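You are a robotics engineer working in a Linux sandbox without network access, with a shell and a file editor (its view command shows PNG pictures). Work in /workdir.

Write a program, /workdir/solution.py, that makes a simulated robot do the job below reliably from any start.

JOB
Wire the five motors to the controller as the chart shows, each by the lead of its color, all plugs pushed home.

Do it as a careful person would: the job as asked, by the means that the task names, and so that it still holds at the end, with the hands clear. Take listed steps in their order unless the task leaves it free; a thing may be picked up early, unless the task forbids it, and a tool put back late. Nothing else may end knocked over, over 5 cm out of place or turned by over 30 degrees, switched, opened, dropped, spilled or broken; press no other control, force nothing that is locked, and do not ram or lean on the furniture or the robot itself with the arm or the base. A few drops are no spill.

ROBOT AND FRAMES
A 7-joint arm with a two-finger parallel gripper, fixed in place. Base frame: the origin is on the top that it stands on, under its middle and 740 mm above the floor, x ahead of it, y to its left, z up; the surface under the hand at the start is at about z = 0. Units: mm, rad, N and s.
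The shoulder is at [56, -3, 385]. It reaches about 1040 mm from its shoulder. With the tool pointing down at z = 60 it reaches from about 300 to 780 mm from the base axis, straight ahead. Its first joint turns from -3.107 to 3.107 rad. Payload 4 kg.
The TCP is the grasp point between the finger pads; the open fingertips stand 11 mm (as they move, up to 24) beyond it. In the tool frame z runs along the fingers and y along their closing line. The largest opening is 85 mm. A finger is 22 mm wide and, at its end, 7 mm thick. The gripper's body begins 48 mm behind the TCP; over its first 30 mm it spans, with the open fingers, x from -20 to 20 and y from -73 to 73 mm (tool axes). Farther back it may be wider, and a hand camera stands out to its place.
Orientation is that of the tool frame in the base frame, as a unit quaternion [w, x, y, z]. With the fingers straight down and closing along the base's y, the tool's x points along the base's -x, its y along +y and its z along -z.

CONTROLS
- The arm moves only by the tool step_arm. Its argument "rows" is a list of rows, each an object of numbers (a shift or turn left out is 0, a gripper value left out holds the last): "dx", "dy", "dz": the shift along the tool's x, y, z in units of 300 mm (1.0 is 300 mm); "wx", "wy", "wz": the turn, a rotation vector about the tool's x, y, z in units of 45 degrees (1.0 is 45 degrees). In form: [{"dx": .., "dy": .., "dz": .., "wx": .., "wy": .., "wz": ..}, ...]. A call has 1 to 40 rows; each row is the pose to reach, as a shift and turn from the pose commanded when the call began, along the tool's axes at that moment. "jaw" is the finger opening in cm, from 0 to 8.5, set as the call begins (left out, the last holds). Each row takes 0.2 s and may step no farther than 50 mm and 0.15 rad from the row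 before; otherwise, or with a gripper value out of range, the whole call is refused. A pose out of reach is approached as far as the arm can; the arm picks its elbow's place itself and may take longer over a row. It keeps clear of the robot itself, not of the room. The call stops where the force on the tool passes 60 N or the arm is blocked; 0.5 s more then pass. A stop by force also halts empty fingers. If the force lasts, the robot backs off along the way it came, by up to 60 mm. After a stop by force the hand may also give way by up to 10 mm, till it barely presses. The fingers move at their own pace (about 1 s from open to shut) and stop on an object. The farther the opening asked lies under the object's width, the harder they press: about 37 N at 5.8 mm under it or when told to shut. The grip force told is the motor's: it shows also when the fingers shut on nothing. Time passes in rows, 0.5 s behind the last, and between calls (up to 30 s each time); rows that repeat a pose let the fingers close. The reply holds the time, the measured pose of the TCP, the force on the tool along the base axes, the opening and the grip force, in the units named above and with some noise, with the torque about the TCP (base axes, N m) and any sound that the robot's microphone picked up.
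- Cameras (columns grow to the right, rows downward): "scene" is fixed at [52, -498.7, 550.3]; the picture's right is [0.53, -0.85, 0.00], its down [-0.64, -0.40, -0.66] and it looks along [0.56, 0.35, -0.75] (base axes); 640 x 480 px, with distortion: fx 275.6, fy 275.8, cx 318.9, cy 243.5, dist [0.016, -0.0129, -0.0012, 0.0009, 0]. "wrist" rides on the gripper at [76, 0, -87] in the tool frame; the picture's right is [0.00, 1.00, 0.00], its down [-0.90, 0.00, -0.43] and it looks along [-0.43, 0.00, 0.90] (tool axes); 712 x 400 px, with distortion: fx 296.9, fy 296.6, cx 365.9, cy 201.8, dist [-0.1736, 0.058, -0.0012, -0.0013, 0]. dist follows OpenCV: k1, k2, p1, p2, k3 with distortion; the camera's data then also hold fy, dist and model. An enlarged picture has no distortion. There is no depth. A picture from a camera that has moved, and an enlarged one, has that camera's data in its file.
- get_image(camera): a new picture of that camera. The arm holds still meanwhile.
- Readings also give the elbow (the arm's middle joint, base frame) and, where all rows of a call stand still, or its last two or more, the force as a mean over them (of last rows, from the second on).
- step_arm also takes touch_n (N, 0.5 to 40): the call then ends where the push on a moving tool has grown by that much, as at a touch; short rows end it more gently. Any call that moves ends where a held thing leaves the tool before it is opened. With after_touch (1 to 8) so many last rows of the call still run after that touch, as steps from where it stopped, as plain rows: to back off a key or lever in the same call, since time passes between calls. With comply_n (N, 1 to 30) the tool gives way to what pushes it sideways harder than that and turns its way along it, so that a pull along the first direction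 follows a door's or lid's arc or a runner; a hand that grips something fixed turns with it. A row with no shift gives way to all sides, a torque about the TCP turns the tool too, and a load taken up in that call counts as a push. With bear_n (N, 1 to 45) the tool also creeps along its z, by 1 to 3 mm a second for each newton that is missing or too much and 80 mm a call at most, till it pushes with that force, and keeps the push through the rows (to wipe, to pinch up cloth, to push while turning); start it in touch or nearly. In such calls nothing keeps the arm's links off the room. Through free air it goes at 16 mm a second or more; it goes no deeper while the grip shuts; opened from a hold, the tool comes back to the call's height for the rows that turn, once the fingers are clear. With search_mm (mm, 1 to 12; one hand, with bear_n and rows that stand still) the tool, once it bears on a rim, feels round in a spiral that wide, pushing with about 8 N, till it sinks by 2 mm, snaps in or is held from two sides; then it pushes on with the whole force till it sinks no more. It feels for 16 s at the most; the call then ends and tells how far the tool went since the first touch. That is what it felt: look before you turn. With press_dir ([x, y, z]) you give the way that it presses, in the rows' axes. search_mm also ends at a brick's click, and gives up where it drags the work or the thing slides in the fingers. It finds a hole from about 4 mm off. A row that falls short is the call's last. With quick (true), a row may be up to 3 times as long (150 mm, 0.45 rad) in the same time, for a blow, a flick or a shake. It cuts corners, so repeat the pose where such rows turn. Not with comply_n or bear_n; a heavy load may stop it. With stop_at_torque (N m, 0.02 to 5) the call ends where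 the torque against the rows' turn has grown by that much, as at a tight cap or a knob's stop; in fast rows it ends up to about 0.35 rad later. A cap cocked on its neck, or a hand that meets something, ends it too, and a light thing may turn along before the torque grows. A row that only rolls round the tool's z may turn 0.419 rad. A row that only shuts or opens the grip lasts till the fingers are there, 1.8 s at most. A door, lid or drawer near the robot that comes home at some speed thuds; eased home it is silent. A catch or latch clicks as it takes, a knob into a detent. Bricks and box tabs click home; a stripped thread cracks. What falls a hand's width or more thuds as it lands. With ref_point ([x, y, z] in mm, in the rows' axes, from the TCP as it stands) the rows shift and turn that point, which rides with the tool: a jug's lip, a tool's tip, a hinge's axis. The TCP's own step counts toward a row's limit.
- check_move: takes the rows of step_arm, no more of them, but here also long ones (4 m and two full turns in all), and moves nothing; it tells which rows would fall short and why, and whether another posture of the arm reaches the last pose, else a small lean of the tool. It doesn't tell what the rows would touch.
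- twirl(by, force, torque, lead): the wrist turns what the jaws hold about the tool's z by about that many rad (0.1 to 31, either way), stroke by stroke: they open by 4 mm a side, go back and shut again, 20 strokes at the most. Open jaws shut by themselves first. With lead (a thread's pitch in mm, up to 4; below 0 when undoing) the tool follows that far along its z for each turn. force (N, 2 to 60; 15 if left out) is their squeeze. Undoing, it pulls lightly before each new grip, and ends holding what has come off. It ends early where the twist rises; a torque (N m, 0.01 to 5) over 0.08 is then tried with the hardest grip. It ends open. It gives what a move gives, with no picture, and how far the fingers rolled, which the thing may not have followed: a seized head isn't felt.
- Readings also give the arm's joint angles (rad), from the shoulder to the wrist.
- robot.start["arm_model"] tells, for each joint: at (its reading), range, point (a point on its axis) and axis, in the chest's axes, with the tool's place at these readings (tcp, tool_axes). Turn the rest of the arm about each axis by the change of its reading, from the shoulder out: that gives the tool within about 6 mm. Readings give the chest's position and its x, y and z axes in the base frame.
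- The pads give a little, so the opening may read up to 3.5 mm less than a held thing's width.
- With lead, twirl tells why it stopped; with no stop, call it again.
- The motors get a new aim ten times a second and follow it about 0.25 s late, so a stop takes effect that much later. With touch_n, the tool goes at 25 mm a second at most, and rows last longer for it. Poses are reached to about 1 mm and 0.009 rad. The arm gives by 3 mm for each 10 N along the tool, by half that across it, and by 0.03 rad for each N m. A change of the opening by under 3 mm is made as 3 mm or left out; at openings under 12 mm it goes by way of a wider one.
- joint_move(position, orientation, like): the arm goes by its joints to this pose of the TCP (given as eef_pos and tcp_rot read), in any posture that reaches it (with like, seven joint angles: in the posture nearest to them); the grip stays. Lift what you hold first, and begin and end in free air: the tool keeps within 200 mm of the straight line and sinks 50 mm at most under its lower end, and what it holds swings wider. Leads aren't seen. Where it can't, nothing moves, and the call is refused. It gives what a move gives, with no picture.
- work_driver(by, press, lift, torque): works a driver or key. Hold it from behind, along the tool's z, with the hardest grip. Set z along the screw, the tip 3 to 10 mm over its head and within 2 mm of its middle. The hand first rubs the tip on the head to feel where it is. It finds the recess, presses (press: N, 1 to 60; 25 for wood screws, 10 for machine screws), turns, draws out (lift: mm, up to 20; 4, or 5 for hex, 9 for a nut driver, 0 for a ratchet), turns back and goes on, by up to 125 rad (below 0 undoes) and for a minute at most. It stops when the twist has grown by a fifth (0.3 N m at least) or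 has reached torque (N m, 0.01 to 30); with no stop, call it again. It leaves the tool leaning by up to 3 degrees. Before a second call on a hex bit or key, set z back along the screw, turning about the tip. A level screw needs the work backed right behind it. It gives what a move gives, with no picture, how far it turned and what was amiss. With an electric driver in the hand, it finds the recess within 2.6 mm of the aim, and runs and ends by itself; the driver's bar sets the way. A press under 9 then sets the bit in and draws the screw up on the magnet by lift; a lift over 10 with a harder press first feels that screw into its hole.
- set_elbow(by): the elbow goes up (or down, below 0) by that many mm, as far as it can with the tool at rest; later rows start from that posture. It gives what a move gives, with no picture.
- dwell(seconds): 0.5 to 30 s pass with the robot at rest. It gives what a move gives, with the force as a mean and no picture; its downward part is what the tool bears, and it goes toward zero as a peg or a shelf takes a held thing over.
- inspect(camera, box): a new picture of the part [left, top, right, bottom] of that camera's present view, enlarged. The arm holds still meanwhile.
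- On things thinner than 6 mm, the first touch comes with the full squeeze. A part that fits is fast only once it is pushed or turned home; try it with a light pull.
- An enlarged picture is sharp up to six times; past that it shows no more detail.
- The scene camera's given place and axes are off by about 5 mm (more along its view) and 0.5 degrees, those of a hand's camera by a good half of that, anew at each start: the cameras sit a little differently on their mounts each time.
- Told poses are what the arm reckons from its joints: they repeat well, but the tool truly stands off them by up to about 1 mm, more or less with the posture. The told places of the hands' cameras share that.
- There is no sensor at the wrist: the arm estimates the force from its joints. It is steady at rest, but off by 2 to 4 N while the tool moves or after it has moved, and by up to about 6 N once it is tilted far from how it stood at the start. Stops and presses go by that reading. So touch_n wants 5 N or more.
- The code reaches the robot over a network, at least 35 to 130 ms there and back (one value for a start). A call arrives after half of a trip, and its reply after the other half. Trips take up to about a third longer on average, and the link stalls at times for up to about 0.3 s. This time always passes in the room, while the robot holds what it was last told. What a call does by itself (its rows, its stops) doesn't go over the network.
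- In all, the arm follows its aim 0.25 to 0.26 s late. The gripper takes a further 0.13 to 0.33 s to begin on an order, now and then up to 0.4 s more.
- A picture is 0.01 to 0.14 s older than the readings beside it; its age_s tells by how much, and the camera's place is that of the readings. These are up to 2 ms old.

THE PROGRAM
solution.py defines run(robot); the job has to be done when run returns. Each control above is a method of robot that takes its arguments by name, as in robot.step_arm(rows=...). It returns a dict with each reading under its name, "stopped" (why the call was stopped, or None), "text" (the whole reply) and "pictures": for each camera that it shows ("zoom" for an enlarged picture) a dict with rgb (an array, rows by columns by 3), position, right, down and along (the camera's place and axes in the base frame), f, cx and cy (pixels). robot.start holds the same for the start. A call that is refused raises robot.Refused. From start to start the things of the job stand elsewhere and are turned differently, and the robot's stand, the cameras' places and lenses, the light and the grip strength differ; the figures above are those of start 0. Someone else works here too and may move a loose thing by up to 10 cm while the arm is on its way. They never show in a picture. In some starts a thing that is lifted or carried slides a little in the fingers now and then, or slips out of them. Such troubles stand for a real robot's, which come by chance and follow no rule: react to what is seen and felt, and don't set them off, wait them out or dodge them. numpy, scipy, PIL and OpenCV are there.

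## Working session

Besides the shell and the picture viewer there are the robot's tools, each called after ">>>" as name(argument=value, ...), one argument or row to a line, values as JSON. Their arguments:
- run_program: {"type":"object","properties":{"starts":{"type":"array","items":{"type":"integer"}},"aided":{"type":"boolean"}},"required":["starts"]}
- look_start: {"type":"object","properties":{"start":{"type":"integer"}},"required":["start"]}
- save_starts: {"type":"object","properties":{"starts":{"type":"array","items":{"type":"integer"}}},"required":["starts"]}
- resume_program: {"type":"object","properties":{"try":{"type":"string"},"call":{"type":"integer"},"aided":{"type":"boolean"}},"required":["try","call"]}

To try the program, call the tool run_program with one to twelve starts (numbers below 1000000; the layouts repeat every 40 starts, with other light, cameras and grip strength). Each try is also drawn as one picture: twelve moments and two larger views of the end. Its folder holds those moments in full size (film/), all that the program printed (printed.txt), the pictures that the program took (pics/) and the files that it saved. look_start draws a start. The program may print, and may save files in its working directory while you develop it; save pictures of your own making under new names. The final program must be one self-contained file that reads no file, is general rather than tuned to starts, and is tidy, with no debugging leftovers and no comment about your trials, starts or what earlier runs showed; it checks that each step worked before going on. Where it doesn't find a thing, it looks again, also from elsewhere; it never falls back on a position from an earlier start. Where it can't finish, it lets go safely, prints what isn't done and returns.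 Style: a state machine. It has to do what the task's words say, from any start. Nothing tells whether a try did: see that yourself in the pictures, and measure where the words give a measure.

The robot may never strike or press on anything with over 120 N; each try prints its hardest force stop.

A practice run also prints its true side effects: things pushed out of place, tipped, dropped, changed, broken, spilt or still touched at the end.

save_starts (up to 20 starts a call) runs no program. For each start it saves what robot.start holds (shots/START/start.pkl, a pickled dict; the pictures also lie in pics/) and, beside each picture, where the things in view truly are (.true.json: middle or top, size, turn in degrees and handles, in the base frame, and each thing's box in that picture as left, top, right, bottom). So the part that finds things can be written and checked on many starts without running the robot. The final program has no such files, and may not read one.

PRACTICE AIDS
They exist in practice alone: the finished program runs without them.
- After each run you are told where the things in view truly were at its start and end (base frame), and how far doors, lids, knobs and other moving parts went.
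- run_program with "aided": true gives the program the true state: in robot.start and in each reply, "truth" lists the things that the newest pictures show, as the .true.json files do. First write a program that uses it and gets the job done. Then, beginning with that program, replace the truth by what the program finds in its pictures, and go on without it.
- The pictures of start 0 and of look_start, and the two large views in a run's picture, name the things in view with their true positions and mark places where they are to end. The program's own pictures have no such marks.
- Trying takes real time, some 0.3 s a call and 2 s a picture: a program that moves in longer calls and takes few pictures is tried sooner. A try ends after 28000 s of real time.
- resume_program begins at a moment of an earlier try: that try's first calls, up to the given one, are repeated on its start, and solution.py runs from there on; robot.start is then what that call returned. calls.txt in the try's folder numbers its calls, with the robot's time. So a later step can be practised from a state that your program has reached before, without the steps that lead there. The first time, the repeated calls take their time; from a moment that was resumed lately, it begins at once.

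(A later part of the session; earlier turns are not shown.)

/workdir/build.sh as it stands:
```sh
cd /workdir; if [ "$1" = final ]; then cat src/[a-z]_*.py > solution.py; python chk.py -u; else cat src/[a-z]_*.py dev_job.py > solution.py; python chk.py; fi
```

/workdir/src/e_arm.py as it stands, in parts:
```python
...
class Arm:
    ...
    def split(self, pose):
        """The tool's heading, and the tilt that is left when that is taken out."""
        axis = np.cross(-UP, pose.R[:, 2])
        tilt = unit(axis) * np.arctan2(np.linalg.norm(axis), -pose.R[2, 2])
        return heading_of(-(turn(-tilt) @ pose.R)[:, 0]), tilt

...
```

>>> run_program(
  starts=[132,133,134,135,136,137,138,139,140,141,142,143],
)

```text
start 132: the program ran to its end; ended at 803 s after 441 calls; force stops 0; side effects: none; picture: runs/047_start132/film.png
truly, at the start (base frame, mm): red motor lead middle [782.0, -230.0, 3.0]; red plug middle [765.0, -137.0, 6.0], turned -8.0 degrees; red plug middle [824.0, -146.0, 6.0], turned -8.0 degrees; green motor lead middle [460.0, -317.0, 2.0]; green plug middle [446.0, -225.0, 6.0], turned -10.0 degrees; green plug middle [505.0, -235.0, 6.0], turned -10.0 degrees; blue motor lead middle [866.0, -352.0, -2.0]; blue plug middle [852.0, -260.0, 6.0], turned -10.0 degrees; blue plug middle [911.0, -270.0, 6.0], turned -10.0 degrees; yellow motor lead middle [301.0, -200.0, 3.0]; yellow plug middle [240.0, -128.0, 6.0], turned 21.0 degrees; yellow plug middle [296.0, -106.0, 6.0], turned 21.0 degrees; orange motor lead middle [632.0, -202.0, 3.0]; orange plug middle [658.0, -111.0, 6.0], turned -35.0 degrees; orange plug middle [707.0, -145.0, 6.0], turned -35.0 degrees; wiring chart middle [731.0, 164.0, 133.0], turned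 -3.0 degrees
truly, at the end (base frame, mm): red motor lead middle [428.0, -190.0, 17.0]; red plug middle [360.0, -109.0, 34.0], turned 1.0 degrees; red plug middle [494.0, -98.0, 34.0], turned 0.0 degrees; green motor lead middle [481.0, -190.0, 16.0]; green plug middle [425.0, -109.0, 34.0], turned 0.0 degrees; green plug middle [532.0, -98.0, 34.0], turned -1.0 degrees; blue motor lead middle [641.0, -190.0, 26.0]; blue plug middle [715.0, -109.0, 33.0], turned 180.0 degrees; blue plug middle [570.0, -98.0, 34.0], turned -179.0 degrees; yellow motor lead middle [690.0, -186.0, 14.0]; yellow plug middle [608.0, -98.0, 34.0], turned 1.0 degrees; yellow plug middle [780.0, -109.0, 34.0], turned 0.0 degrees; orange motor lead middle [741.0, -182.0, 15.0]; orange plug middle [646.0, -98.0, 34.0], turned 0.0 degrees; orange plug middle [845.0, -109.0, 34.0], turned -1.0 degrees; wiring chart middle [731.0, 164.0, 133.0], turned -3.0 degrees

start 133: the program ran to its end; ended at 616 s after 341 calls; force stops 0; side effects: none; picture: runs/047_start133/film.png
truly, at the start (base frame, mm): red motor lead middle [716.0, -292.0, 4.0]; red plug middle [682.0, -205.0, 6.0], turned 3.0 degrees; red plug middle [743.0, -201.0, 6.0], turned 1.0 degrees; green motor lead middle [415.0, -259.0, 3.0]; green plug middle [390.0, -169.0, 6.0], turned -3.0 degrees; green plug middle [450.0, -172.0, 6.0], turned -3.0 degrees; blue motor lead middle [826.0, -278.0, 3.0]; blue plug middle [831.0, -185.0, 6.0], turned -23.0 degrees; blue plug middle [887.0, -207.0, 6.0], turned -21.0 degrees; yellow motor lead middle [277.0, -325.0, 2.0]; yellow plug middle [235.0, -242.0, 6.0], turned 8.0 degrees; yellow plug middle [294.0, -233.0, 6.0], turned 8.0 degrees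; orange motor lead middle [590.0, -256.0, 3.0]; orange plug middle [515.0, -200.0, 6.0], turned 35.0 degrees; orange plug middle [564.0, -166.0, 6.0], turned 35.0 degrees; wiring chart middle [508.0, 190.0, 133.0], turned -6.0 degrees
truly, at the end (base frame, mm): red motor lead middle [379.0, -190.0, 17.0]; red plug middle [310.0, -109.0, 34.0], turned 0.0 degrees; red plug middle [444.0, -98.0, 34.0], turned 0.0 degrees; green motor lead middle [430.0, -190.0, 15.0]; green plug middle [375.0, -109.0, 34.0], turned 0.0 degrees; green plug middle [482.0, -98.0, 34.0], turned 0.0 degrees; blue motor lead middle [590.0, -188.0, 15.0]; blue plug middle [520.0, -98.0, 34.0], turned 1.0 degrees; blue plug middle [665.0, -109.0, 34.0], turned 0.0 degrees; yellow motor lead middle [640.0, -186.0, 14.0]; yellow plug middle [558.0, -98.0, 34.0], turned 1.0 degrees; yellow plug middle [730.0, -109.0, 34.0], turned 0.0 degrees; orange motor lead middle [691.0, -182.0, 14.0]; orange plug middle [596.0, -98.0, 34.0], turned 1.0 degrees; orange plug middle [795.0, -109.0, 34.0], turned -1.0 degrees; wiring chart middle [508.0, 190.0, 133.0], turned -6.0 degrees

start 134: the program ran to its end; ended at 908 s after 486 calls; force stops 0; side effects: none; picture: runs/047_start134/film.png
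truly, at the start (base frame, mm): red motor lead middle [669.0, -264.0, 3.0]; red plug middle [684.0, -171.0, 6.0], turned -28.0 degrees; red plug middle [737.0, -199.0, 6.0], turned -28.0 degrees; green motor lead middle [534.0, -284.0, 3.0]; green plug middle [459.0, -228.0, 6.0], turned 34.0 degrees; green plug middle [509.0, -194.0, 6.0], turned 34.0 degrees; blue motor lead middle [877.0, -246.0, 3.0]; blue plug middle [819.0, -173.0, 6.0], turned 20.0 degrees; blue plug middle [876.0, -153.0, 6.0], turned 20.0 degrees; yellow motor lead middle [198.0, -157.0, 3.0]; yellow plug middle [212.0, -64.0, 6.0], turned -27.0 degrees; yellow plug middle [265.0, -92.0, 6.0], turned -27.0 degrees; orange motor lead middle [666.0, -201.0, 8.0]; orange plug middle [617.0, -112.0, 6.0], turned 2.0 degrees; orange plug middle [677.0, -110.0, 6.0], turned 2.0 degrees; wiring chart middle [589.0, 138.0, 133.0], turned -4.0 degrees
truly, at the end (base frame, mm): red motor lead middle [431.0, -189.0, 17.0]; red plug middle [360.0, -109.0, 34.0], turned 1.0 degrees; red plug middle [494.0, -98.0, 34.0], turned -1.0 degrees; green motor lead middle [481.0, -190.0, 15.0]; green plug middle [425.0, -109.0, 34.0], turned 1.0 degrees; green plug middle [532.0, -98.0, 34.0], turned 0.0 degrees; blue motor lead middle [642.0, -189.0, 14.0]; blue plug middle [571.0, -98.0, 34.0], turned 2.0 degrees; blue plug middle [715.0, -109.0, 34.0], turned -1.0 degrees; yellow motor lead middle [699.0, -187.0, 32.0]; yellow plug middle [780.0, -109.0, 34.0], turned 180.0 degrees; yellow plug middle [608.0, -98.0, 35.0], turned -180.0 degrees; orange motor lead middle [748.0, -185.0, 20.0]; orange plug middle [646.0, -98.0, 34.0], turned 1.0 degrees; orange plug middle [845.0, -109.0, 34.0], turned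 0.0 degrees; wiring chart middle [589.0, 138.0, 133.0], turned -4.0 degrees

start 135: the program ran to its end; ended at 620 s after 342 calls; force stops 0; side effects: none; picture: runs/047_start135/film.png
truly, at the start (base frame, mm): red motor lead middle [684.0, -189.0, 0.0]; red plug middle [693.0, -95.0, 6.0], turned -24.0 degrees; red plug middle [748.0, -120.0, 6.0], turned -24.0 degrees; green motor lead middle [474.0, -116.0, 3.0]; green plug middle [443.0, -28.0, 6.0], turned 0.0 degrees; green plug middle [503.0, -27.0, 6.0], turned 0.0 degrees; blue motor lead middle [877.0, -56.0, 3.0]; blue plug middle [822.0, 20.0, 6.0], turned 17.0 degrees; blue plug middle [879.0, 38.0, 6.0], turned 17.0 degrees; yellow motor lead middle [343.0, -184.0, 1.0]; yellow plug middle [297.0, -102.0, 6.0], turned 11.0 degrees; yellow plug middle [356.0, -91.0, 6.0], turned 11.0 degrees; orange motor lead middle [654.0, -51.0, 3.0]; orange plug middle [595.0, 9.0, 6.0], turned 38.0 degrees; orange plug middle [642.0, 46.0, 6.0], turned 38.0 degrees; wiring chart middle [510.0, 301.0, 133.0], turned 8.0 degrees
truly, at the end (base frame, mm): red motor lead middle [430.0, -40.0, 17.0]; red plug middle [360.0, 41.0, 34.0], turned 0.0 degrees; red plug middle [494.0, 52.0, 34.0], turned -1.0 degrees; green motor lead middle [480.0, -40.0, 16.0]; green plug middle [425.0, 41.0, 34.0], turned 1.0 degrees; green plug middle [532.0, 52.0, 34.0], turned -1.0 degrees; blue motor lead middle [640.0, -38.0, 14.0]; blue plug middle [571.0, 52.0, 34.0], turned 2.0 degrees; blue plug middle [715.0, 41.0, 34.0], turned -1.0 degrees; yellow motor lead middle [691.0, -37.0, 16.0]; yellow plug middle [608.0, 52.0, 34.0], turned 0.0 degrees; yellow plug middle [780.0, 41.0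, 34.0], turned -1.0 degrees; orange motor lead middle [736.0, -32.0, 18.0]; orange plug middle [646.0, 52.0, 34.0], turned 1.0 degrees; orange plug middle [845.0, 41.0, 34.0], turned -1.0 degrees; wiring chart middle [510.0, 301.0, 133.0], turned 8.0 degrees

start 136: the program ran to its end; ended at 614 s after 347 calls; force stops 0; side effects: none; picture: runs/047_start136/film.png
truly, at the start (base frame, mm): red motor lead middle [683.0, 358.0, 3.0]; red plug middle [593.0, 386.0, 6.0], turned 54.0 degrees; red plug middle [628.0, 435.0, 6.0], turned 54.0 degrees; green motor lead middle [402.0, 166.0, 3.0]; green plug middle [344.0, 240.0, 6.0], turned 19.0 degrees; green plug middle [401.0, 260.0, 6.0], turned 19.0 degrees; blue motor lead middle [685.0, 455.0, 3.0]; blue plug middle [594.0, 504.0, 6.0], turned 17.0 degrees; blue plug middle [651.0, 522.0, 6.0], turned 17.0 degrees; yellow motor lead middle [317.0, -44.0, 3.0]; yellow plug middle [271.0, 38.0, 6.0], turned 11.0 degrees; yellow plug middle [330.0, 49.0, 6.0], turned 11.0 degrees; orange motor lead middle [562.0, 283.0, 3.0]; orange plug middle [475.0, 317.0, 6.0], turned 50.0 degrees; orange plug middle [513.0, 363.0, 6.0], turned 50.0 degrees
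truly, at the end (base frame, mm): red motor lead middle [367.0, 168.0, 16.0]; red plug middle [261.0, 178.0, 34.0], turned 46.0 degrees; red plug middle [348.0, 281.0, 34.0], turned 45.0 degrees; green motor lead middle [404.0, 208.0, 16.0]; green plug middle [307.0, 224.0, 34.0], turned 46.0 degrees; green plug middle [374.0, 307.0, 34.0], turned 44.0 degrees; blue motor lead middle [515.0, 342.0, 17.0]; blue plug middle [401.0, 334.0, 34.0], turned 45.0 degrees; blue plug middle [511.0, 429.0, 34.0], turned 46.0 degrees; yellow motor lead middle [551.0, 358.0, 17.0]; yellow plug middle [428.0, 361.0, 34.0], turned 45.0 degrees; yellow plug middle [558.0, 475.0, 34.0], turned 44.0 degrees; orange motor lead middle [582.0, 394.0, 16.0]; orange plug middle [455.0, 388.0, 34.0], turned 46.0 degrees; orange plug middle [603.0, 521.0, 34.0], turned 44.0 degrees; wiring chart middle [210.0, 554.0, 133.0], turned 37.0 degrees

start 137: the program ran to its end; ended at 785 s after 420 calls; force stops 0; side effects: none; picture: runs/047_start137/film.png
truly, at the start (base frame, mm): red motor lead middle [755.0, -105.0, 3.0]; red plug middle [702.0, -27.0, 6.0], turned 16.0 degrees; red plug middle [760.0, -11.0, 6.0], turned 16.0 degrees; green motor lead middle [384.0, -161.0, 4.0]; green plug middle [415.0, -72.0, 6.0], turned -37.0 degrees; green plug middle [462.0, -109.0, 6.0], turned -37.0 degrees; blue motor lead middle [907.0, -121.0, 3.0]; blue plug middle [849.0, -48.0, 6.0], turned 20.0 degrees; blue plug middle [905.0, -27.0, 6.0], turned 20.0 degrees; yellow motor lead middle [305.0, -133.0, 4.0]; yellow plug middle [274.0, -45.0, 6.0], turned 2.0 degrees; yellow plug middle [334.0, -43.0, 6.0], turned 1.0 degrees; orange motor lead middle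 [556.0, -186.0, 3.0]; orange plug middle [541.0, -93.0, 6.0], turned -10.0 degrees; orange plug middle [600.0, -103.0, 6.0], turned -10.0 degrees
truly, at the end (base frame, mm): red motor lead middle [428.0, -90.0, 18.0]; red plug middle [360.0, -9.0, 34.0], turned 1.0 degrees; red plug middle [494.0, 2.0, 34.0], turned -1.0 degrees; green motor lead middle [479.0, -90.0, 16.0]; green plug middle [425.0, -9.0, 34.0], turned 0.0 degrees; green plug middle [532.0, 2.0, 34.0], turned -1.0 degrees; blue motor lead middle [638.0, -91.0, 27.0]; blue plug middle [715.0, -9.0, 34.0], turned -180.0 degrees; blue plug middle [570.0, 2.0, 34.0], turned -179.0 degrees; yellow motor lead middle [692.0, -86.0, 14.0]; yellow plug middle [608.0, 2.0, 34.0], turned 1.0 degrees; yellow plug middle [780.0, -9.0, 34.0], turned 0.0 degrees; orange motor lead middle [743.0, -83.0, 14.0]; orange plug middle [646.0, 2.0, 34.0], turned 1.0 degrees; orange plug middle [845.0, -9.0, 34.0], turned -1.0 degrees; wiring chart middle [543.0, 241.0, 133.0], turned -11.0 degrees

start 138: the program ran to its end; ended at 792 s after 405 calls; force stops 0; side effects: none; picture: runs/047_start138/film.png
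truly, at the start (base frame, mm): red motor lead middle [409.0, 204.0, 3.0]; red plug middle [467.0, 130.0, 6.0], turned -160.0 degrees; red plug middle [410.0, 110.0, 6.0], turned -160.0 degrees; green motor lead middle [635.0, 188.0, 3.0]; green plug middle [675.0, 103.0, 6.0], turned -174.0 degrees; green plug middle [615.0, 96.0, 6.0], turned -174.0 degrees; blue motor lead middle [208.0, 177.0, 3.0]; blue plug middle [223.0, 85.0, 6.0], turned 171.0 degrees; blue plug middle [164.0, 94.0, 6.0], turned 171.0 degrees; yellow motor lead middle [854.0, 148.0, 3.0]; yellow plug middle [929.0, 92.0, 6.0], turned -146.0 degrees; yellow plug middle [879.0, 58.0, 6.0], turned -146.0 degrees; orange motor lead middle [520.0, 154.0, 3.0]; orange plug middle [546.0, 69.0, 6.0], turned -171.0 degrees; orange plug middle [487.0, 59.0, 6.0], turned -171.0 degrees; wiring chart middle [559.0, -165.0, 133.0], turned 175.0 degrees
truly, at the end (base frame, mm): red motor lead middle [720.0, 140.0, 16.0]; red plug middle [790.0, 59.0, 34.0], turned -180.0 degrees; red plug middle [656.0, 48.0, 34.0], turned 179.0 degrees; green motor lead middle [670.0, 140.0, 15.0]; green plug middle [725.0, 59.0, 34.0], turned -180.0 degrees; green plug middle [618.0, 48.0, 34.0], turned 180.0 degrees; blue motor lead middle [511.0, 138.0, 14.0]; blue plug middle [580.0, 48.0, 34.0], turned -179.0 degrees; blue plug middle [435.0, 59.0, 34.0], turned 179.0 degrees; yellow motor lead middle [458.0, 137.0, 18.0]; yellow plug middle [542.0, 48.0, 34.0], turned -179.0 degrees; yellow plug middle [370.0, 59.0, 34.0], turned 179.0 degrees; orange motor lead middle [416.0, 133.0, 15.0]; orange plug middle [504.0, 48.0, 34.0], turned -179.0 degrees; orange plug middle [305.0, 59.0, 34.0], turned 179.0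 degrees; wiring chart middle [559.0, -165.0, 133.0], turned 175.0 degrees

start 139: the program ran to its end; ended at 713 s after 375 calls; force stops 0; side effects: none; picture: runs/047_start139/film.png
truly, at the start (base frame, mm): red motor lead middle [654.0, -214.0, 3.0]; red plug middle [643.0, -121.0, 6.0], turned -12.0 degrees; red plug middle [701.0, -133.0, 6.0], turned -12.0 degrees; green motor lead middle [381.0, -269.0, 3.0]; green plug middle [352.0, -180.0, 6.0], turned -1.0 degrees; green plug middle [412.0, -181.0, 6.0], turned -1.0 degrees; blue motor lead middle [955.0, -129.0, 3.0]; blue plug middle [879.0, -73.0, 6.0], turned 35.0 degrees; blue plug middle [928.0, -39.0, 6.0], turned 35.0 degrees; yellow motor lead middle [283.0, -223.0, 3.0]; yellow plug middle [244.0, -147.0, 6.0], turned 20.0 degrees; yellow plug middle [301.0, -126.0, 6.0], turned 20.0 degrees; orange motor lead middle [531.0, -251.0, 3.0]; orange plug middle [513.0, -159.0, 6.0], turned -8.0 degrees; orange plug middle [573.0, -167.0, 6.0], turned -8.0 degrees
truly, at the end (base frame, mm): red motor lead middle [379.0, -189.0, 17.0]; red plug middle [310.0, -109.0, 34.0], turned 0.0 degrees; red plug middle [444.0, -98.0, 34.0], turned 0.0 degrees; green motor lead middle [430.0, -190.0, 14.0]; green plug middle [375.0, -109.0, 34.0], turned 0.0 degrees; green plug middle [482.0, -98.0, 33.0], turned 0.0 degrees; blue motor lead middle [617.0, -162.0, 27.0]; blue plug middle [665.0, -109.0, 34.0], turned 0.0 degrees; blue plug middle [520.0, -98.0, 34.0], turned 1.0 degrees; yellow motor lead middle [632.0, -185.0, 16.0]; yellow plug middle [558.0, -98.0, 34.0], turned 0.0 degrees; yellow plug middle [730.0, -109.0, 34.0], turned -1.0 degrees; orange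 motor lead middle [690.0, -182.0, 14.0]; orange plug middle [596.0, -98.0, 34.0], turned 1.0 degrees; orange plug middle [794.0, -109.0, 34.0], turned -1.0 degrees

start 140: the program ran to its end; ended at 861 s after 479 calls; force stops 0; side effects: none; picture: runs/047_start140/film.png
truly, at the start (base frame, mm): red motor lead middle [778.0, -232.0, 3.0]; red plug middle [742.0, -155.0, 6.0], turned 20.0 degrees; red plug middle [799.0, -135.0, 6.0], turned 20.0 degrees; green motor lead middle [399.0, -276.0, 3.0]; green plug middle [422.0, -185.0, 6.0], turned -33.0 degrees; green plug middle [473.0, -217.0, 6.0], turned -33.0 degrees; blue motor lead middle [876.0, -356.0, -3.0]; blue plug middle [835.0, -272.0, 6.0], turned 7.0 degrees; blue plug middle [895.0, -265.0, 6.0], turned 7.0 degrees; yellow motor lead middle [272.0, -107.0, 4.0]; yellow plug middle [210.0, -30.0, 6.0], turned 23.0 degrees; yellow plug middle [265.0, -6.0, 6.0], turned 24.0 degrees; orange motor lead middle [532.0, -270.0, 3.0]; orange plug middle [544.0, -177.0, 6.0], turned -26.0 degrees; orange plug middle [598.0, -203.0, 6.0], turned -26.0 degrees; wiring chart middle [607.0, 190.0, 133.0], turned -3.0 degrees
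truly, at the end (base frame, mm): red motor lead middle [413.0, -189.0, 17.0]; red plug middle [360.0, -109.0, 34.0], turned 0.0 degrees; red plug middle [494.0, -98.0, 34.0], turned -1.0 degrees; green motor lead middle [481.0, -190.0, 15.0]; green plug middle [425.0, -109.0, 34.0], turned 0.0 degrees; green plug middle [532.0, -98.0, 34.0], turned 0.0 degrees; blue motor lead middle [640.0, -189.0, 17.0]; blue plug middle [570.0, -98.0, 34.0], turned 0.0 degrees; blue plug middle [715.0, -109.0, 34.0], turned 0.0 degrees; yellow motor lead middle [689.0, -190.0, 15.0]; yellow plug middle [608.0, -98.0, 34.0], turned 0.0 degrees; yellow plug middle [780.0, -109.0, 34.0], turned -1.0 degrees; orange motor lead middle [742.0, -183.0, 14.0]; orange plug middle [646.0, -98.0, 34.0], turned 2.0 degrees; orange plug middle [845.0, -109.0, 34.0], turned -1.0 degrees; wiring chart middle [607.0, 190.0, 133.0], turned -3.0 degrees

start 141: the program ran to its end; ended at 675 s after 381 calls; force stops 1, the hardest at 60 N; side effects: none; picture: runs/047_start141/film.png
truly, at the start (base frame, mm): red motor lead middle [625.0, -268.0, 2.0]; red plug middle [656.0, -179.0, 6.0], turned -38.0 degrees; red plug middle [703.0, -216.0, 6.0], turned -38.0 degrees; green motor lead middle [333.0, -186.0, 3.0]; green plug middle [327.0, -92.0, 6.0], turned -15.0 degrees; green plug middle [385.0, -107.0, 6.0], turned -15.0 degrees; blue motor lead middle [834.0, -187.0, 3.0]; blue plug middle [861.0, -97.0, 6.0], turned -35.0 degrees; blue plug middle [910.0, -131.0, 6.0], turned -35.0 degrees; yellow motor lead middle [171.0, -156.0, 3.0]; yellow plug middle [179.0, -62.0, 6.0], turned -24.0 degrees; yellow plug middle [234.0, -86.0, 6.0], turned -24.0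 degrees; orange motor lead middle [486.0, -232.0, 3.0]; orange plug middle [487.0, -138.0, 6.0], turned -19.0 degrees; orange plug middle [544.0, -158.0, 6.0], turned -19.0 degrees
truly, at the end (base frame, mm): red motor lead middle [380.0, -139.0, 17.0]; red plug middle [310.0, -59.0, 34.0], turned 0.0 degrees; red plug middle [444.0, -48.0, 34.0], turned 0.0 degrees; green motor lead middle [429.0, -140.0, 15.0]; green plug middle [375.0, -59.0, 34.0], turned 0.0 degrees; green plug middle [482.0, -48.0, 34.0], turned 0.0 degrees; blue motor lead middle [591.0, -139.0, 15.0]; blue plug middle [520.0, -48.0, 34.0], turned 1.0 degrees; blue plug middle [665.0, -59.0, 34.0], turned 0.0 degrees; yellow motor lead middle [645.0, -136.0, 15.0]; yellow plug middle [558.0, -48.0, 34.0], turned 0.0 degrees; yellow plug middle [730.0, -59.0, 34.0], turned 0.0 degrees; orange motor lead middle [694.0, -132.0, 14.0]; orange plug middle [596.0, -48.0, 34.0], turned 1.0 degrees; orange plug middle [795.0, -59.0, 34.0], turned -1.0 degrees

start 142: the program ran to its end; ended at 769 s after 414 calls; force stops 0; side effects: none; picture: runs/047_start142/film.png
truly, at the start (base frame, mm): red motor lead middle [618.0, -147.0, 3.0]; red plug middle [624.0, -54.0, 6.0], turned -22.0 degrees; red plug middle [680.0, -76.0, 6.0], turned -22.0 degrees; green motor lead middle [394.0, -167.0, 3.0]; green plug middle [415.0, -75.0, 6.0], turned -32.0 degrees; green plug middle [466.0, -107.0, 6.0], turned -32.0 degrees; blue motor lead middle [862.0, -240.0, 3.0]; blue plug middle [829.0, -152.0, 6.0], turned 2.0 degrees; blue plug middle [889.0, -150.0, 6.0], turned 2.0 degrees; yellow motor lead middle [237.0, -197.0, 3.0]; yellow plug middle [239.0, -103.0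, 6.0], turned -20.0 degrees; yellow plug middle [296.0, -124.0, 6.0], turned -20.0 degrees; orange motor lead middle [573.0, -233.0, 3.0]; orange plug middle [535.0, -147.0, 6.0], turned 6.0 degrees; orange plug middle [595.0, -143.0, 7.0], turned 5.0 degrees
truly, at the end (base frame, mm): red motor lead middle [367.0, -139.0, 15.0]; red plug middle [310.0, -59.0, 34.0], turned 1.0 degrees; red plug middle [444.0, -48.0, 34.0], turned 0.0 degrees; green motor lead middle [431.0, -140.0, 16.0]; green plug middle [375.0, -59.0, 34.0], turned 0.0 degrees; green plug middle [482.0, -48.0, 34.0], turned 0.0 degrees; blue motor lead middle [589.0, -138.0, 14.0]; blue plug middle [520.0, -48.0, 34.0], turned 1.0 degrees; blue plug middle [665.0, -59.0, 34.0], turned 0.0 degrees; yellow motor lead middle [640.0, -136.0, 14.0]; yellow plug middle [558.0, -48.0, 34.0], turned 1.0 degrees; yellow plug middle [730.0, -59.0, 34.0], turned 0.0 degrees; orange motor lead middle [690.0, -132.0, 14.0]; orange plug middle [596.0, -48.0, 34.0], turned 1.0 degrees; orange plug middle [795.0, -59.0, 34.0], turned -1.0 degrees; wiring chart middle [600.0, 238.0, 133.0], turned -7.0 degrees

start 143: the program ran to its end; ended at 1001 s after 540 calls; force stops 0; side effects: none; picture: runs/047_start143/film.png
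truly, at the start (base frame, mm): red motor lead middle [730.0, 1.0, 3.0]; red plug middle [705.0, 91.0, 6.0], turned -3.0 degrees; red plug middle [765.0, 88.0, 6.0], turned -3.0 degrees; green motor lead middle [459.0, -90.0, 4.0]; green plug middle [404.0, -11.0, 6.0], turned 16.0 degrees; green plug middle [464.0, 1.0, 6.0], turned 16.0 degrees; blue motor lead middle [937.0, 15.0, 3.0]; blue plug middle [921.0, 107.0, 6.0], turned -8.0 degrees; blue plug middle [980.0, 99.0, 6.0], turned -8.0 degrees; yellow motor lead middle [266.0, 91.0, 3.0]; yellow plug middle [223.0, 163.0, 6.0], turned 31.0 degrees; yellow plug middle [274.0, 194.0, 6.0], turned 31.0 degrees; orange motor lead middle [544.0, -78.0, 3.0]; orange plug middle [560.0, 13.0, 6.0], turned -31.0 degrees; orange plug middle [614.0, -14.0, 6.0], turned -28.0 degrees; wiring chart middle [635.0, 374.0, 133.0], turned 0.0 degrees
truly, at the end (base frame, mm): red motor lead middle [428.0, 10.0, 17.0]; red plug middle [360.0, 91.0, 34.0], turned 0.0 degrees; red plug middle [494.0, 102.0, 34.0], turned 0.0 degrees; green motor lead middle [480.0, 10.0, 16.0]; green plug middle [425.0, 91.0, 34.0], turned 1.0 degrees; green plug middle [532.0, 102.0, 34.0], turned -1.0 degrees; blue motor lead middle [629.0, 11.0, 23.0]; blue plug middle [715.0, 91.0, 34.0], turned -180.0 degrees; blue plug middle [570.0, 102.0, 34.0], turned -179.0 degrees; yellow motor lead middle [675.0, 15.0, 16.0]; yellow plug middle [608.0, 102.0, 34.0], turned 0.0 degrees; yellow plug middle [780.0, 91.0, 34.0], turned -2.0 degrees; orange motor lead middle [743.0, 17.0, 14.0]; orange plug middle [646.0, 102.0, 34.0], turned 1.0 degrees; orange plug middle [845.0, 91.0, 34.0], turned -2.0 degrees; wiring chart middle [635.0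, 374.0, 133.0], turned 0.0 degrees
```

```bash
cd /workdir && for d in runs/047_start1*; do echo -n "$d: "; cat $d/printed.txt | head -5; echo; done; head -5 runs/047_start141/calls.txt | cut -c1-300; grep -n -i -E "stop|force" runs/047_start141/calls.txt | cut -c1-250 | head -20; ls runs/047_start141/pics | head -5; ls runs/047_start141/pics | wc -l
```

```text
runs/047_start132: 
runs/047_start133: 
runs/047_start134: 
runs/047_start135: 
runs/047_start136: 
runs/047_start137: 
runs/047_start138: 
runs/047_start139: 
runs/047_start140: 
runs/047_start141: 
runs/047_start142: 
runs/047_start143: 
1 3.5 s step_arm
2 6.8 s step_arm
3 6.8 s get_image
4 10.0 s step_arm
5 10.0 s get_image
000_scene.json
000_scene.png
000_wrist.json
000_wrist.png
004_wrist.json
232
```

View /workdir/runs/047_start141/film.png

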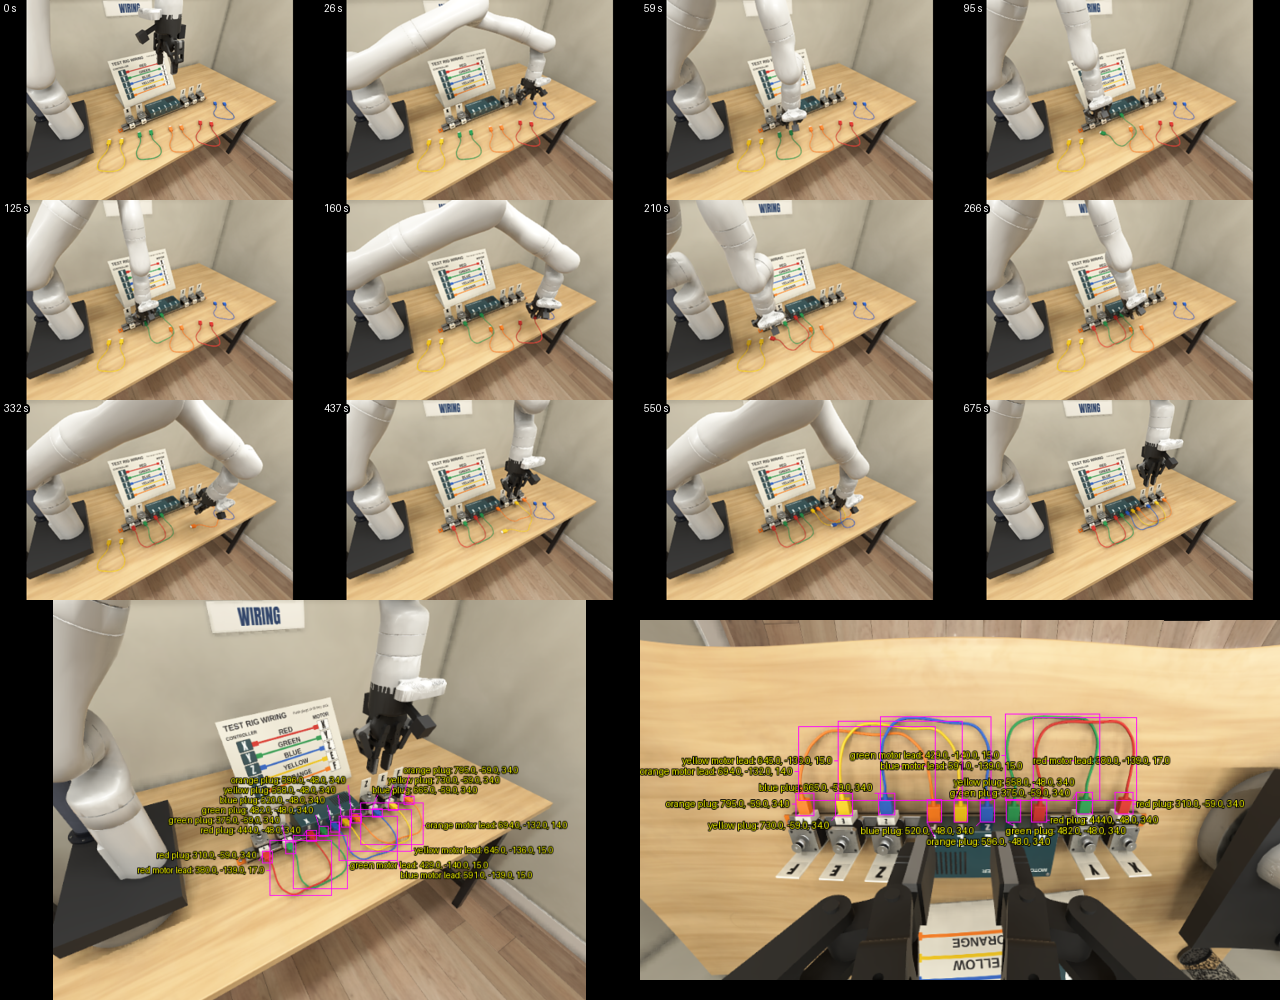

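```bash
cd /workdir && awk '{print $4}' runs/047_start141/calls.txt | sort | uniq -c; grep -v -E "s (step_arm|get_image|inspect)$" runs/047_start141/calls.txt | head; sh build.sh | tail -1
```

```text
     35 get_image
     79 inspect
      2 joint_move
    265 step_arm
242 436.8 s joint_move
307 573.1 s joint_move
ok 2055 lines
```

>>> run_program(
  starts=[141],
)

```text
start 141: the program ran to its end; ended at 670 s after 382 calls; force stops 0; side effects: none; picture: runs/048_start141/film.png
truly, at the start (base frame, mm): red motor lead middle [625.0, -268.0, 2.0]; red plug middle [656.0, -179.0, 6.0], turned -38.0 degrees; red plug middle [703.0, -216.0, 6.0], turned -38.0 degrees; green motor lead middle [333.0, -186.0, 3.0]; green plug middle [327.0, -92.0, 6.0], turned -15.0 degrees; green plug middle [385.0, -107.0, 6.0], turned -15.0 degrees; blue motor lead middle [834.0, -187.0, 3.0]; blue plug middle [861.0, -97.0, 6.0], turned -35.0 degrees; blue plug middle [910.0, -131.0, 6.0], turned -35.0 degrees; yellow motor lead middle [171.0, -156.0, 3.0]; yellow plug middle [179.0, -62.0, 6.0], turned -24.0 degrees; yellow plug middle [234.0, -86.0, 6.0], turned -24.0 degrees; orange motor lead middle [486.0, -232.0, 3.0]; orange plug middle [487.0, -138.0, 6.0], turned -19.0 degrees; orange plug middle [544.0, -158.0, 6.0], turned -19.0 degrees
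truly, at the end (base frame, mm): red motor lead middle [379.0, -139.0, 17.0]; red plug middle [310.0, -59.0, 34.0], turned 0.0 degrees; red plug middle [444.0, -48.0, 34.0], turned -1.0 degrees; green motor lead middle [430.0, -140.0, 15.0]; green plug middle [375.0, -59.0, 34.0], turned 0.0 degrees; green plug middle [482.0, -48.0, 34.0], turned -1.0 degrees; blue motor lead middle [589.0, -139.0, 15.0]; blue plug middle [520.0, -48.0, 34.0], turned 1.0 degrees; blue plug middle [665.0, -59.0, 34.0], turned 0.0 degrees; yellow motor lead middle [644.0, -136.0, 15.0]; yellow plug middle [558.0, -48.0, 34.0], turned 0.0 degrees; yellow plug middle [730.0, -59.0, 34.0], turned -1.0 degrees; orange motor lead middle [695.0, -132.0, 14.0]; orange plug middle [596.0, -48.0, 34.0], turned 0.0 degrees; orange plug middle [795.0, -59.0, 34.0], turned 0.0 degrees
g1 g6 r0^ r5 o9b^ o4 y8^ y3 bB b2 b7 | seated 10 snapped 10 gaps 0.2..0.9 cpu 64 elbow 412 J2 short 0
```

```bash
cd /workdir && python - <<'E'
def load(d):
    L=[l.split() for l in open(f'runs/{d}/calls.txt')]
    out=[];t=0
    for l in L:
        out.append((int(l[0]),float(l[1]),round(float(l[1])-t,1),l[3])); t=float(l[1])
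    return out
a,b=load('047_start141'),load('048_start141')
def show(a):
    s=''
    for n,t,dt,c in a:
        if c=='step_arm': s+=f' {dt}'
        else: s+={'get_image':f' G#{n}','inspect':f' I#{n}','joint_move':' J'}[c]
    return s
print(show(a)); print(); print(show(b))
E
grep -n -E "press|plan .*lean" runs/048_start141/trace.txt | cut -c1-200 | head -50
```

```text
 3.5 3.3 G#3 3.2 G#5 2.9 I#7 2.0 I#9 2.0 I#11 2.0 I#13 3.3 I#15 3.2 I#17 1.9 2.6 I#20 I#21 I#22 2.0 I#24 1.9 2.8 G#27 2.6 G#29 2.4 G#31 7.7 I#33 2.1 I#35 2.0 I#37 4.7 0.7 1.2 3.1 1.3 3.4 I#44 2.1 1.7 I#47 2.3 1.5 1.0 1.1 1.2 1.5 2.4 G#55 2.4 G#57 2.4 G#59 7.0 I#61 2.1 I#63 2.0 I#65 4.6 0.7 1.4 3.0 1.4 3.4 I#72 2.3 1.7 I#75 2.2 1.6 0.7 1.0 1.3 1.2 1.5 2.2 G#84 2.6 G#86 2.4 G#88 6.2 I#90 2.2 I#92 2.0 I#94 4.7 0.7 1.2 3.2 1.4 3.3 I#101 12.6 5.8 7.7 1.7 I#106 2.3 1.5 0.8 0.9 1.2 1.5 2.4 G#114 2.4 G#116 2.3 G#118 6.6 I#120 2.0 I#122 2.0 I#124 4.6 0.8 1.1 3.1 1.3 4.2 I#131 2.7 1.7 I#134 2.2 1.6 0.7 0.8 1.1 1.2 1.5 2.2 G#143 2.5 G#145 2.4 G#147 6.2 I#149 2.1 I#151 2.0 I#153 4.9 I#155 2.1 I#157 2.0 I#159 4.2 1.2 1.3 3.1 1.3 1.4 3.3 I#167 12.5 3.0 5.1 1.8 I#172 2.2 1.6 1.3 1.6 1.1 1.6 2.0 G#180 2.4 G#182 2.4 G#184 4.8 I#186 2.2 I#188 2.0 I#190 4.8 1.2 1.3 3.3 1.1 3.4 I#197 3.7 1.8 I#200 2.3 1.5 1.0 1.1 2.0 1.1 1.6 2.3 G#209 2.4 G#211 2.4 G#213 4.5 I#215 2.0 I#217 2.0 I#219 5.1 0.8 1.3 3.1 1.3 3.4 I#226 12.8 4.7 6.0 1.8 I#231 2.3 1.5 1.4 1.5 1.2 1.5 2.0 G#239 2.4 G#241 J 2.3 G#244 3.8 I#246 2.2 I#248 2.0 I#250 5.1 0.8 1.3 3.3 1.3 3.4 I#257 3.7 1.7 I#260 2.3 1.6 1.1 1.4 1.1 1.6 2.8 G#268 2.6 G#270 2.4 G#272 4.1 I#274 2.3 I#276 2.0 I#278 4.9 I#280 2.1 I#282 2.0 I#284 4.5 1.2 1.3 3.2 1.1 3.6 12.7 5.6 1.6 13.1 1.3 1.6 1.1 1.6 2.1 2.3 5.0 1.3 1.8 G#304 2.4 G#306 J 2.4 G#309 4.7 I#311 2.1 I#313 2.0 I#315 4.0 0.7 1.3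 2.8 1.3 3.4 I#322 2.7 1.8 I#325 2.3 1.5 1.0 1.1 2.0 1.1 1.6 2.5 G#334 2.4 G#336 2.4 G#338 3.3 I#340 2.1 I#342 2.0 I#344 3.7 0.7 1.4 3.1 1.3 3.4 I#351 2.1 1.7 I#354 2.3 1.5 1.0 1.1 1.2 1.5 1.4 I#362 1.8 I#364 1.7 I#366 2.4 I#368 1.6 I#370 1.6 I#372 1.6 I#374 1.5 I#376 1.7 I#378 1.8 I#380 3.0

 3.1 3.1 G#3 3.2 G#5 2.6 I#7 2.0 I#9 2.0 I#11 2.0 I#13 3.2 I#15 3.3 I#17 1.8 2.6 I#20 I#21 I#22 2.1 I#24 1.8 2.8 G#27 2.5 G#29 2.4 G#31 7.2 I#33 2.1 I#35 2.0 I#37 4.1 0.8 1.3 3.1 1.4 3.3 I#44 2.0 1.8 I#47 2.3 1.6 0.7 1.2 1.5 1.2 1.5 2.4 G#56 2.4 G#58 2.4 G#60 6.5 I#62 2.1 I#64 2.0 I#66 4.4 0.8 1.3 3.2 1.3 3.4 I#73 2.3 1.7 I#76 2.2 1.6 0.9 0.8 1.1 1.2 1.5 2.2 G#85 2.5 G#87 2.4 G#89 5.5 I#91 2.2 I#93 2.0 I#95 4.5 0.8 1.1 3.4 1.3 3.4 I#102 12.8 5.7 7.8 1.7 I#107 2.2 1.6 0.7 1.0 1.2 1.5 2.4 G#115 2.6 G#117 2.5 G#119 6.1 I#121 2.0 I#123 2.0 I#125 4.4 0.7 1.4 3.1 1.3 3.4 I#132 2.5 1.7 I#135 2.3 1.6 0.7 0.7 1.0 1.1 1.6 2.2 G#144 2.4 G#146 2.4 G#148 6.0 I#150 2.2 I#152 2.0 I#154 4.2 I#156 2.2 I#158 2.0 I#160 4.0 1.2 1.1 3.1 1.3 1.4 3.3 I#168 12.5 2.8 5.2 1.7 I#173 2.2 1.5 1.4 1.5 1.8 1.5 2.0 G#181 2.4 G#183 2.6 G#185 4.5 I#187 2.2 I#189 2.0 I#191 4.7 1.1 1.4 3.1 1.1 3.3 I#198 3.9 1.7 I#201 2.3 1.5 1.2 1.1 2.0 1.1 1.6 2.3 G#210 2.4 G#212 2.4 G#214 4.3 I#216 2.0 I#218 2.0 I#220 5.0 0.7 1.4 3.0 1.5 3.3 I#227 12.7 4.8 6.2 1.7 I#232 2.2 1.6 1.4 1.5 1.2 1.5 2.0 G#240 2.4 G#242 J 2.4 G#245 3.9 I#247 2.1 I#249 2.0 I#251 4.9 0.8 1.4 3.1 1.4 3.4 I#258 3.7 1.7 I#261 2.3 1.6 1.3 1.6 1.1 1.6 2.8 G#269 2.4 G#271 2.3 G#273 4.1 I#275 2.2 I#277 2.0 I#279 4.9 I#281 2.2 I#283 2.0 I#285 4.7 1.1 1.4 3.1 1.4 3.3 12.6 5.6 1.6 13.1 1.4 1.6 1.3 1.5 1.5 1.4 5.0 1.3 1.8 G#305 2.4 G#307 J 2.5 G#310 4.5 I#312 2.1 I#314 2.0 I#316 4.0 0.7 1.2 3.0 1.3 3.3 I#323 2.7 1.7 I#326 2.3 1.6 0.9 1.0 1.5 1.2 1.5 2.6 G#335 2.4 G#337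 2.4 G#339 3.3 I#341 2.2 I#343 2.1 I#345 3.8 0.7 1.4 3.1 1.4 3.4 I#352 2.5 1.7 I#355 2.3 1.6 1.2 1.3 1.1 1.8 1.3 I#363 1.7 I#365 1.8 I#367 2.5 I#369 1.6 I#371 1.6 I#373 1.6 I#375 1.6 I#377 1.8 I#379 1.8 I#381 3.0
11:    plan g[-135 -72]74 z6 p-5 r1 cov0 sock 1 body 0 cost 25.9 end1 lean/roll [3 0] tip 0 snag 0.0 reach 349
15:    plan g[-135 -71]75 z6 p0 r0 cov0 sock 1 body 0 cost 25.6 end1 lean/roll [9 0] tip 0 snag 0.0 reach 355
26:    press 15N/-5.1 17N/-3.0 25N/0.1 snap 3N/0.3 jaw 18.1
30:    plan g[-174 -56]125 z6 p0 r0 cov0 sock 6 body 0 cost 0.0 lean/roll [-0 0] tip -0 snag 0.0 reach 308
34:    plan g[-174 -55]125 z6 p0 r0 cov0 sock 6 body 0 cost 0.0 lean/roll [-0 0] tip 0 snag 0.0 reach 308
45:    press 19N/-5.5 24N/-3.8 25N/-0.0 snap 2N/0.2 jaw 18.1
49:    plan r[184 -181]53 z6 p-4 r-1 cov0 sock 0 body 0 cost 14.7 end1 lean/roll [4 -0] tip 0 snag 0.0 reach 674 lay [-206 -120] -40
53:    plan r[184 -181]52 z6 p0 r0 cov0 sock 0 body 0 cost 14.5 end1 lean/roll [9 0] tip 0 snag 0.0 reach 666 lay [-206 -120] -40
64:    press 15N/-4.2 15N/-0.1 snap 3N/0.4 jaw 18.1
68:    plan r[-228 -57]131 z6 p0 r0 cov0 sock 5 body 0 cost 0.3 lean/roll [9 -0] tip -0 snag 0.0 reach 305
72:    plan r[-228 -57]130 z6 p0 r0 cov3 sock 5 body 0 cost 0.3 lean/roll [9 0] tip 0 snag 0.0 reach 303
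83:    press 22N/-5.3 24N/-5.6 22N/0.3 snap 3N/0.6 jaw 18.1
87:    plan o[-32 -102]68 z6 p-1 r-1 cov4 sock 4 body 0 cost 16.5 end-1 lean/roll [-1 -0] tip 4 snag 0.5 reach 453 lay [206 -120] -139
91:    plan o[24 -122]70 z6 p-2 r0 cov0 sock 9 boot 0 cost 17.1 end1 lean/roll [-2 -5] tip -0 snag 0.0 reach 481 lay [75 -149] 20
95:    plan o[24 -122]70 z6 p0 r0 cov0 sock 9 boot 0 cost 16.9 end1 lean/roll [-0 -5] tip -0 snag 0.0 reach 486 lay [75 -149] 20
106:    press 10N/-5.7 19N/-0.1 snap 2N/-0.6 jaw 7.6
110:    plan o[85 -144]167 z6 p-1 r0 cov0 sock 4 body 0 cost 0.3 lean/roll [7 0] tip 0 snag 0.0 reach 621
114:    plan o[85 -144]168 z6 p0 r0 cov0 sock 4 body 0 cost 0.2 lean/roll [9 0] tip 0 snag 0.0 reach 630
125:    press 14N/-6.2 21N/-3.4 28N/-0.1 snap 3N/-0.0 jaw 18.1
129:    plan y[-286 -51]67 z6 p-1 r0 cov0 sock 8 body 0 cost 14.0 end1 lean/roll [25 -0] tip -0 snag 0.0 reach 261 lay [10 -149] 20
133:    plan y[-285 -50]67 z6 p0 r0 cov3 sock 8 body 0 cost 17.0 end1 lean/roll [26 0] tip -0 snag 3.0 reach 264 lay [10 -149] 20
144:    press 10N/-5.1 19N/0.1 snap 2N/0.2 jaw 18.1
149:    plan y[26 -150]169 z6 p0 r-2 cov0 sock 3 body 0 cost 0.4 lean/roll [9 -0] tip 0 snag 0.0 reach 577
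153:    plan y[26 -150]170 z6 p0 r0 cov0 sock 3 body 0 cost 0.2 lean/roll [9 0] tip 0 snag 0.0 reach 576
164:    press 12N/-5.9 21N/0.3 snap 3N/0.4 jaw 18.1
176:    plan b[341 -61]55 z6 p0 r0 cov3 sock None boot 0 cost 22.5 end-1 lean/roll [14 -14] tip -0 snag 0.8 reach 692
188:    plan b[157 -72]86 z6 p-5 r1 cov0 sock 2 body 0 cost 13.3 end-1 lean/roll [3 -0] tip 0 snag 0.0 reach 632
192:    plan b[158 -72]87 z8 p-10 r1 cov0 sock 2 body 0 cost 13.5 end-1 lean/roll [-2 -0] tip 3 snag 0.0 reach 629
202:    press 13N/-4.8 21N/-4.0 27N/1.0 snap 3N/1.2 jaw 18.1
206:    plan b[66 -140]57 z6 p-1 r-1 cov0 sock 7 body 0 cost 0.1 lean/roll [-2 -0] tip 0 snag 0.0 reach 559
210:    plan b[65 -139]57 z6 p0 r7 cov0 sock 7 body 0 cost 0.3 lean/roll [-0 5] tip 0 snag 0.0 reach 581
220:    press 12N/-5.4 18N/0.1 snap 3N/0.3 jaw 18.1
```

```bash
cd /workdir && cat > solution.py <<'E'
def run(robot):
    print(robot.start["text"][:700])
E
```

```text
(no output)
```

>>> resume_program(
  try="047_start141",
  call=300,
)

```text
start 141: the program ran to its end; ended at 560 s after 0 calls; force stops 1, the hardest at 60 N; side effects: none; picture: runs/049_start141/film.png
truly, at the start (base frame, mm): red motor lead middle [625.0, -268.0, 2.0]; red plug middle [656.0, -179.0, 6.0], turned -38.0 degrees; red plug middle [703.0, -216.0, 6.0], turned -38.0 degrees; green motor lead middle [333.0, -186.0, 3.0]; green plug middle [327.0, -92.0, 6.0], turned -15.0 degrees; green plug middle [385.0, -107.0, 6.0], turned -15.0 degrees; blue motor lead middle [834.0, -187.0, 3.0]; blue plug middle [861.0, -97.0, 6.0], turned -35.0 degrees; blue plug middle [910.0, -131.0, 6.0], turned -35.0 degrees; yellow motor lead middle [171.0, -156.0, 3.0]; yellow plug middle [179.0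, -62.0, 6.0], turned -24.0 degrees; yellow plug middle [234.0, -86.0, 6.0], turned -24.0 degrees; orange motor lead middle [486.0, -232.0, 3.0]; orange plug middle [487.0, -138.0, 6.0], turned -19.0 degrees; orange plug middle [544.0, -158.0, 6.0], turned -19.0 degrees
truly, at the end (base frame, mm): red motor lead middle [380.0, -139.0, 17.0]; red plug middle [310.0, -59.0, 34.0], turned 0.0 degrees; red plug middle [444.0, -48.0, 34.0], turned 0.0 degrees; green motor lead middle [429.0, -140.0, 15.0]; green plug middle [375.0, -59.0, 34.0], turned 0.0 degrees; green plug middle [482.0, -48.0, 34.0], turned 0.0 degrees; blue motor lead middle [686.0, -193.0, 5.0]; blue plug middle [678.0, -110.0, 8.0], turned -5.0 degrees; blue plug middle [618.0, -175.0, 6.0], turned 79.0 degrees; yellow motor lead middle [645.0, -135.0, 14.0]; yellow plug middle [558.0, -48.0, 34.0], turned 0.0 degrees; orange motor lead middle [694.0, -132.0, 14.0]; orange plug middle [596.0, -48.0, 34.0], turned 1.0 degrees; orange plug middle [795.0, -59.0, 34.0], turned -1.0 degrees; wiring chart middle [522.0, 258.0, 133.0], turned 6.0 degrees
time_s: 560.5
eef_pos: [664.1, -141.5, 129.4]
tcp_rot: [0.0, 0.718, -0.696, 0.0]
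ft_force: [-0.8, -1.6, -2.4]
mean force: [-0.72, -1.23, -2.18]
torque: [0.44, -0.38, -0.12]
grip_width: 60.0
grasp_force: 0.0
joint angles: [-0.414, 1.054, -0.41, 1.121, 0.412, 1.044, -1.553]
elbow: [392.0, -152.0, 595.2]
joints allow a turn about the tool's z of: [2.269, -4.887]
chest position: [-0.1, -0.1, 384.9]
chest axes: [[1.0, 0.0, 0.0], [0.0, 1.0, 0.0], [0.0, 0.0, 1.0]]
stops so far: 1, the hardest at 60 N
```

>>> resume_program(
  try="047_start141",
  call=299,
)

```text
start 141: the program ran to its end; ended at 558 s after 0 calls; force stops 1, the hardest at 60 N; side effects: none; picture: runs/050_start141/film.png
truly, at the start (base frame, mm): red motor lead middle [625.0, -268.0, 2.0]; red plug middle [656.0, -179.0, 6.0], turned -38.0 degrees; red plug middle [703.0, -216.0, 6.0], turned -38.0 degrees; green motor lead middle [333.0, -186.0, 3.0]; green plug middle [327.0, -92.0, 6.0], turned -15.0 degrees; green plug middle [385.0, -107.0, 6.0], turned -15.0 degrees; blue motor lead middle [834.0, -187.0, 3.0]; blue plug middle [861.0, -97.0, 6.0], turned -35.0 degrees; blue plug middle [910.0, -131.0, 6.0], turned -35.0 degrees; yellow motor lead middle [171.0, -156.0, 3.0]; yellow plug middle [179.0, -62.0, 6.0], turned -24.0 degrees; yellow plug middle [234.0, -86.0, 6.0], turned -24.0 degrees; orange motor lead middle [486.0, -232.0, 3.0]; orange plug middle [487.0, -138.0, 6.0], turned -19.0 degrees; orange plug middle [544.0, -158.0, 6.0], turned -19.0 degrees
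truly, at the end (base frame, mm): red motor lead middle [380.0, -139.0, 17.0]; red plug middle [310.0, -59.0, 34.0], turned 0.0 degrees; red plug middle [444.0, -48.0, 34.0], turned 0.0 degrees; green motor lead middle [429.0, -140.0, 15.0]; green plug middle [375.0, -59.0, 34.0], turned 0.0 degrees; green plug middle [482.0, -48.0, 34.0], turned 0.0 degrees; blue motor lead middle [686.0, -193.0, 5.0]; blue plug middle [678.0, -110.0, 8.0], turned -5.0 degrees; blue plug middle [618.0, -175.0, 6.0], turned 79.0 degrees; yellow motor lead middle [645.0, -135.0, 14.0]; yellow plug middle [558.0, -48.0, 34.0], turned 0.0 degrees; yellow plug middle [730.0, -59.0, 34.0], turned 0.0 degrees; orange motor lead middle [694.0, -132.0, 14.0]; orange plug middle [596.0, -48.0, 34.0], turned 1.0 degrees; orange plug middle [795.0, -59.0, 34.0], turned -1.0 degrees; wiring chart middle [522.0, 258.0, 133.0], turned 6.0 degrees
time_s: 558.2
eef_pos: [664.1, -141.5, 130.5]
tcp_rot: [0.0, 0.718, -0.696, 0.0]
ft_force: [-0.7, -1.2, -2.2]
torque: [0.37, -0.36, -0.09]
grip_width: 23.9
grasp_force: 0.1
joint angles: [-0.414, 1.052, -0.41, 1.121, 0.412, 1.045, -1.553]
elbow: [391.0, -152.0, 596.0]
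joints allow a turn about the tool's z of: [2.269, -4.887]
chest position: [-0.1, -0.1, 384.9]
chest axes: [[1.0, 0.0, 0.0], [0.0, 1.0, 0.0], [0.0, 0.0, 1.0]]
stops so far: 1, the hardest at 60 N
```

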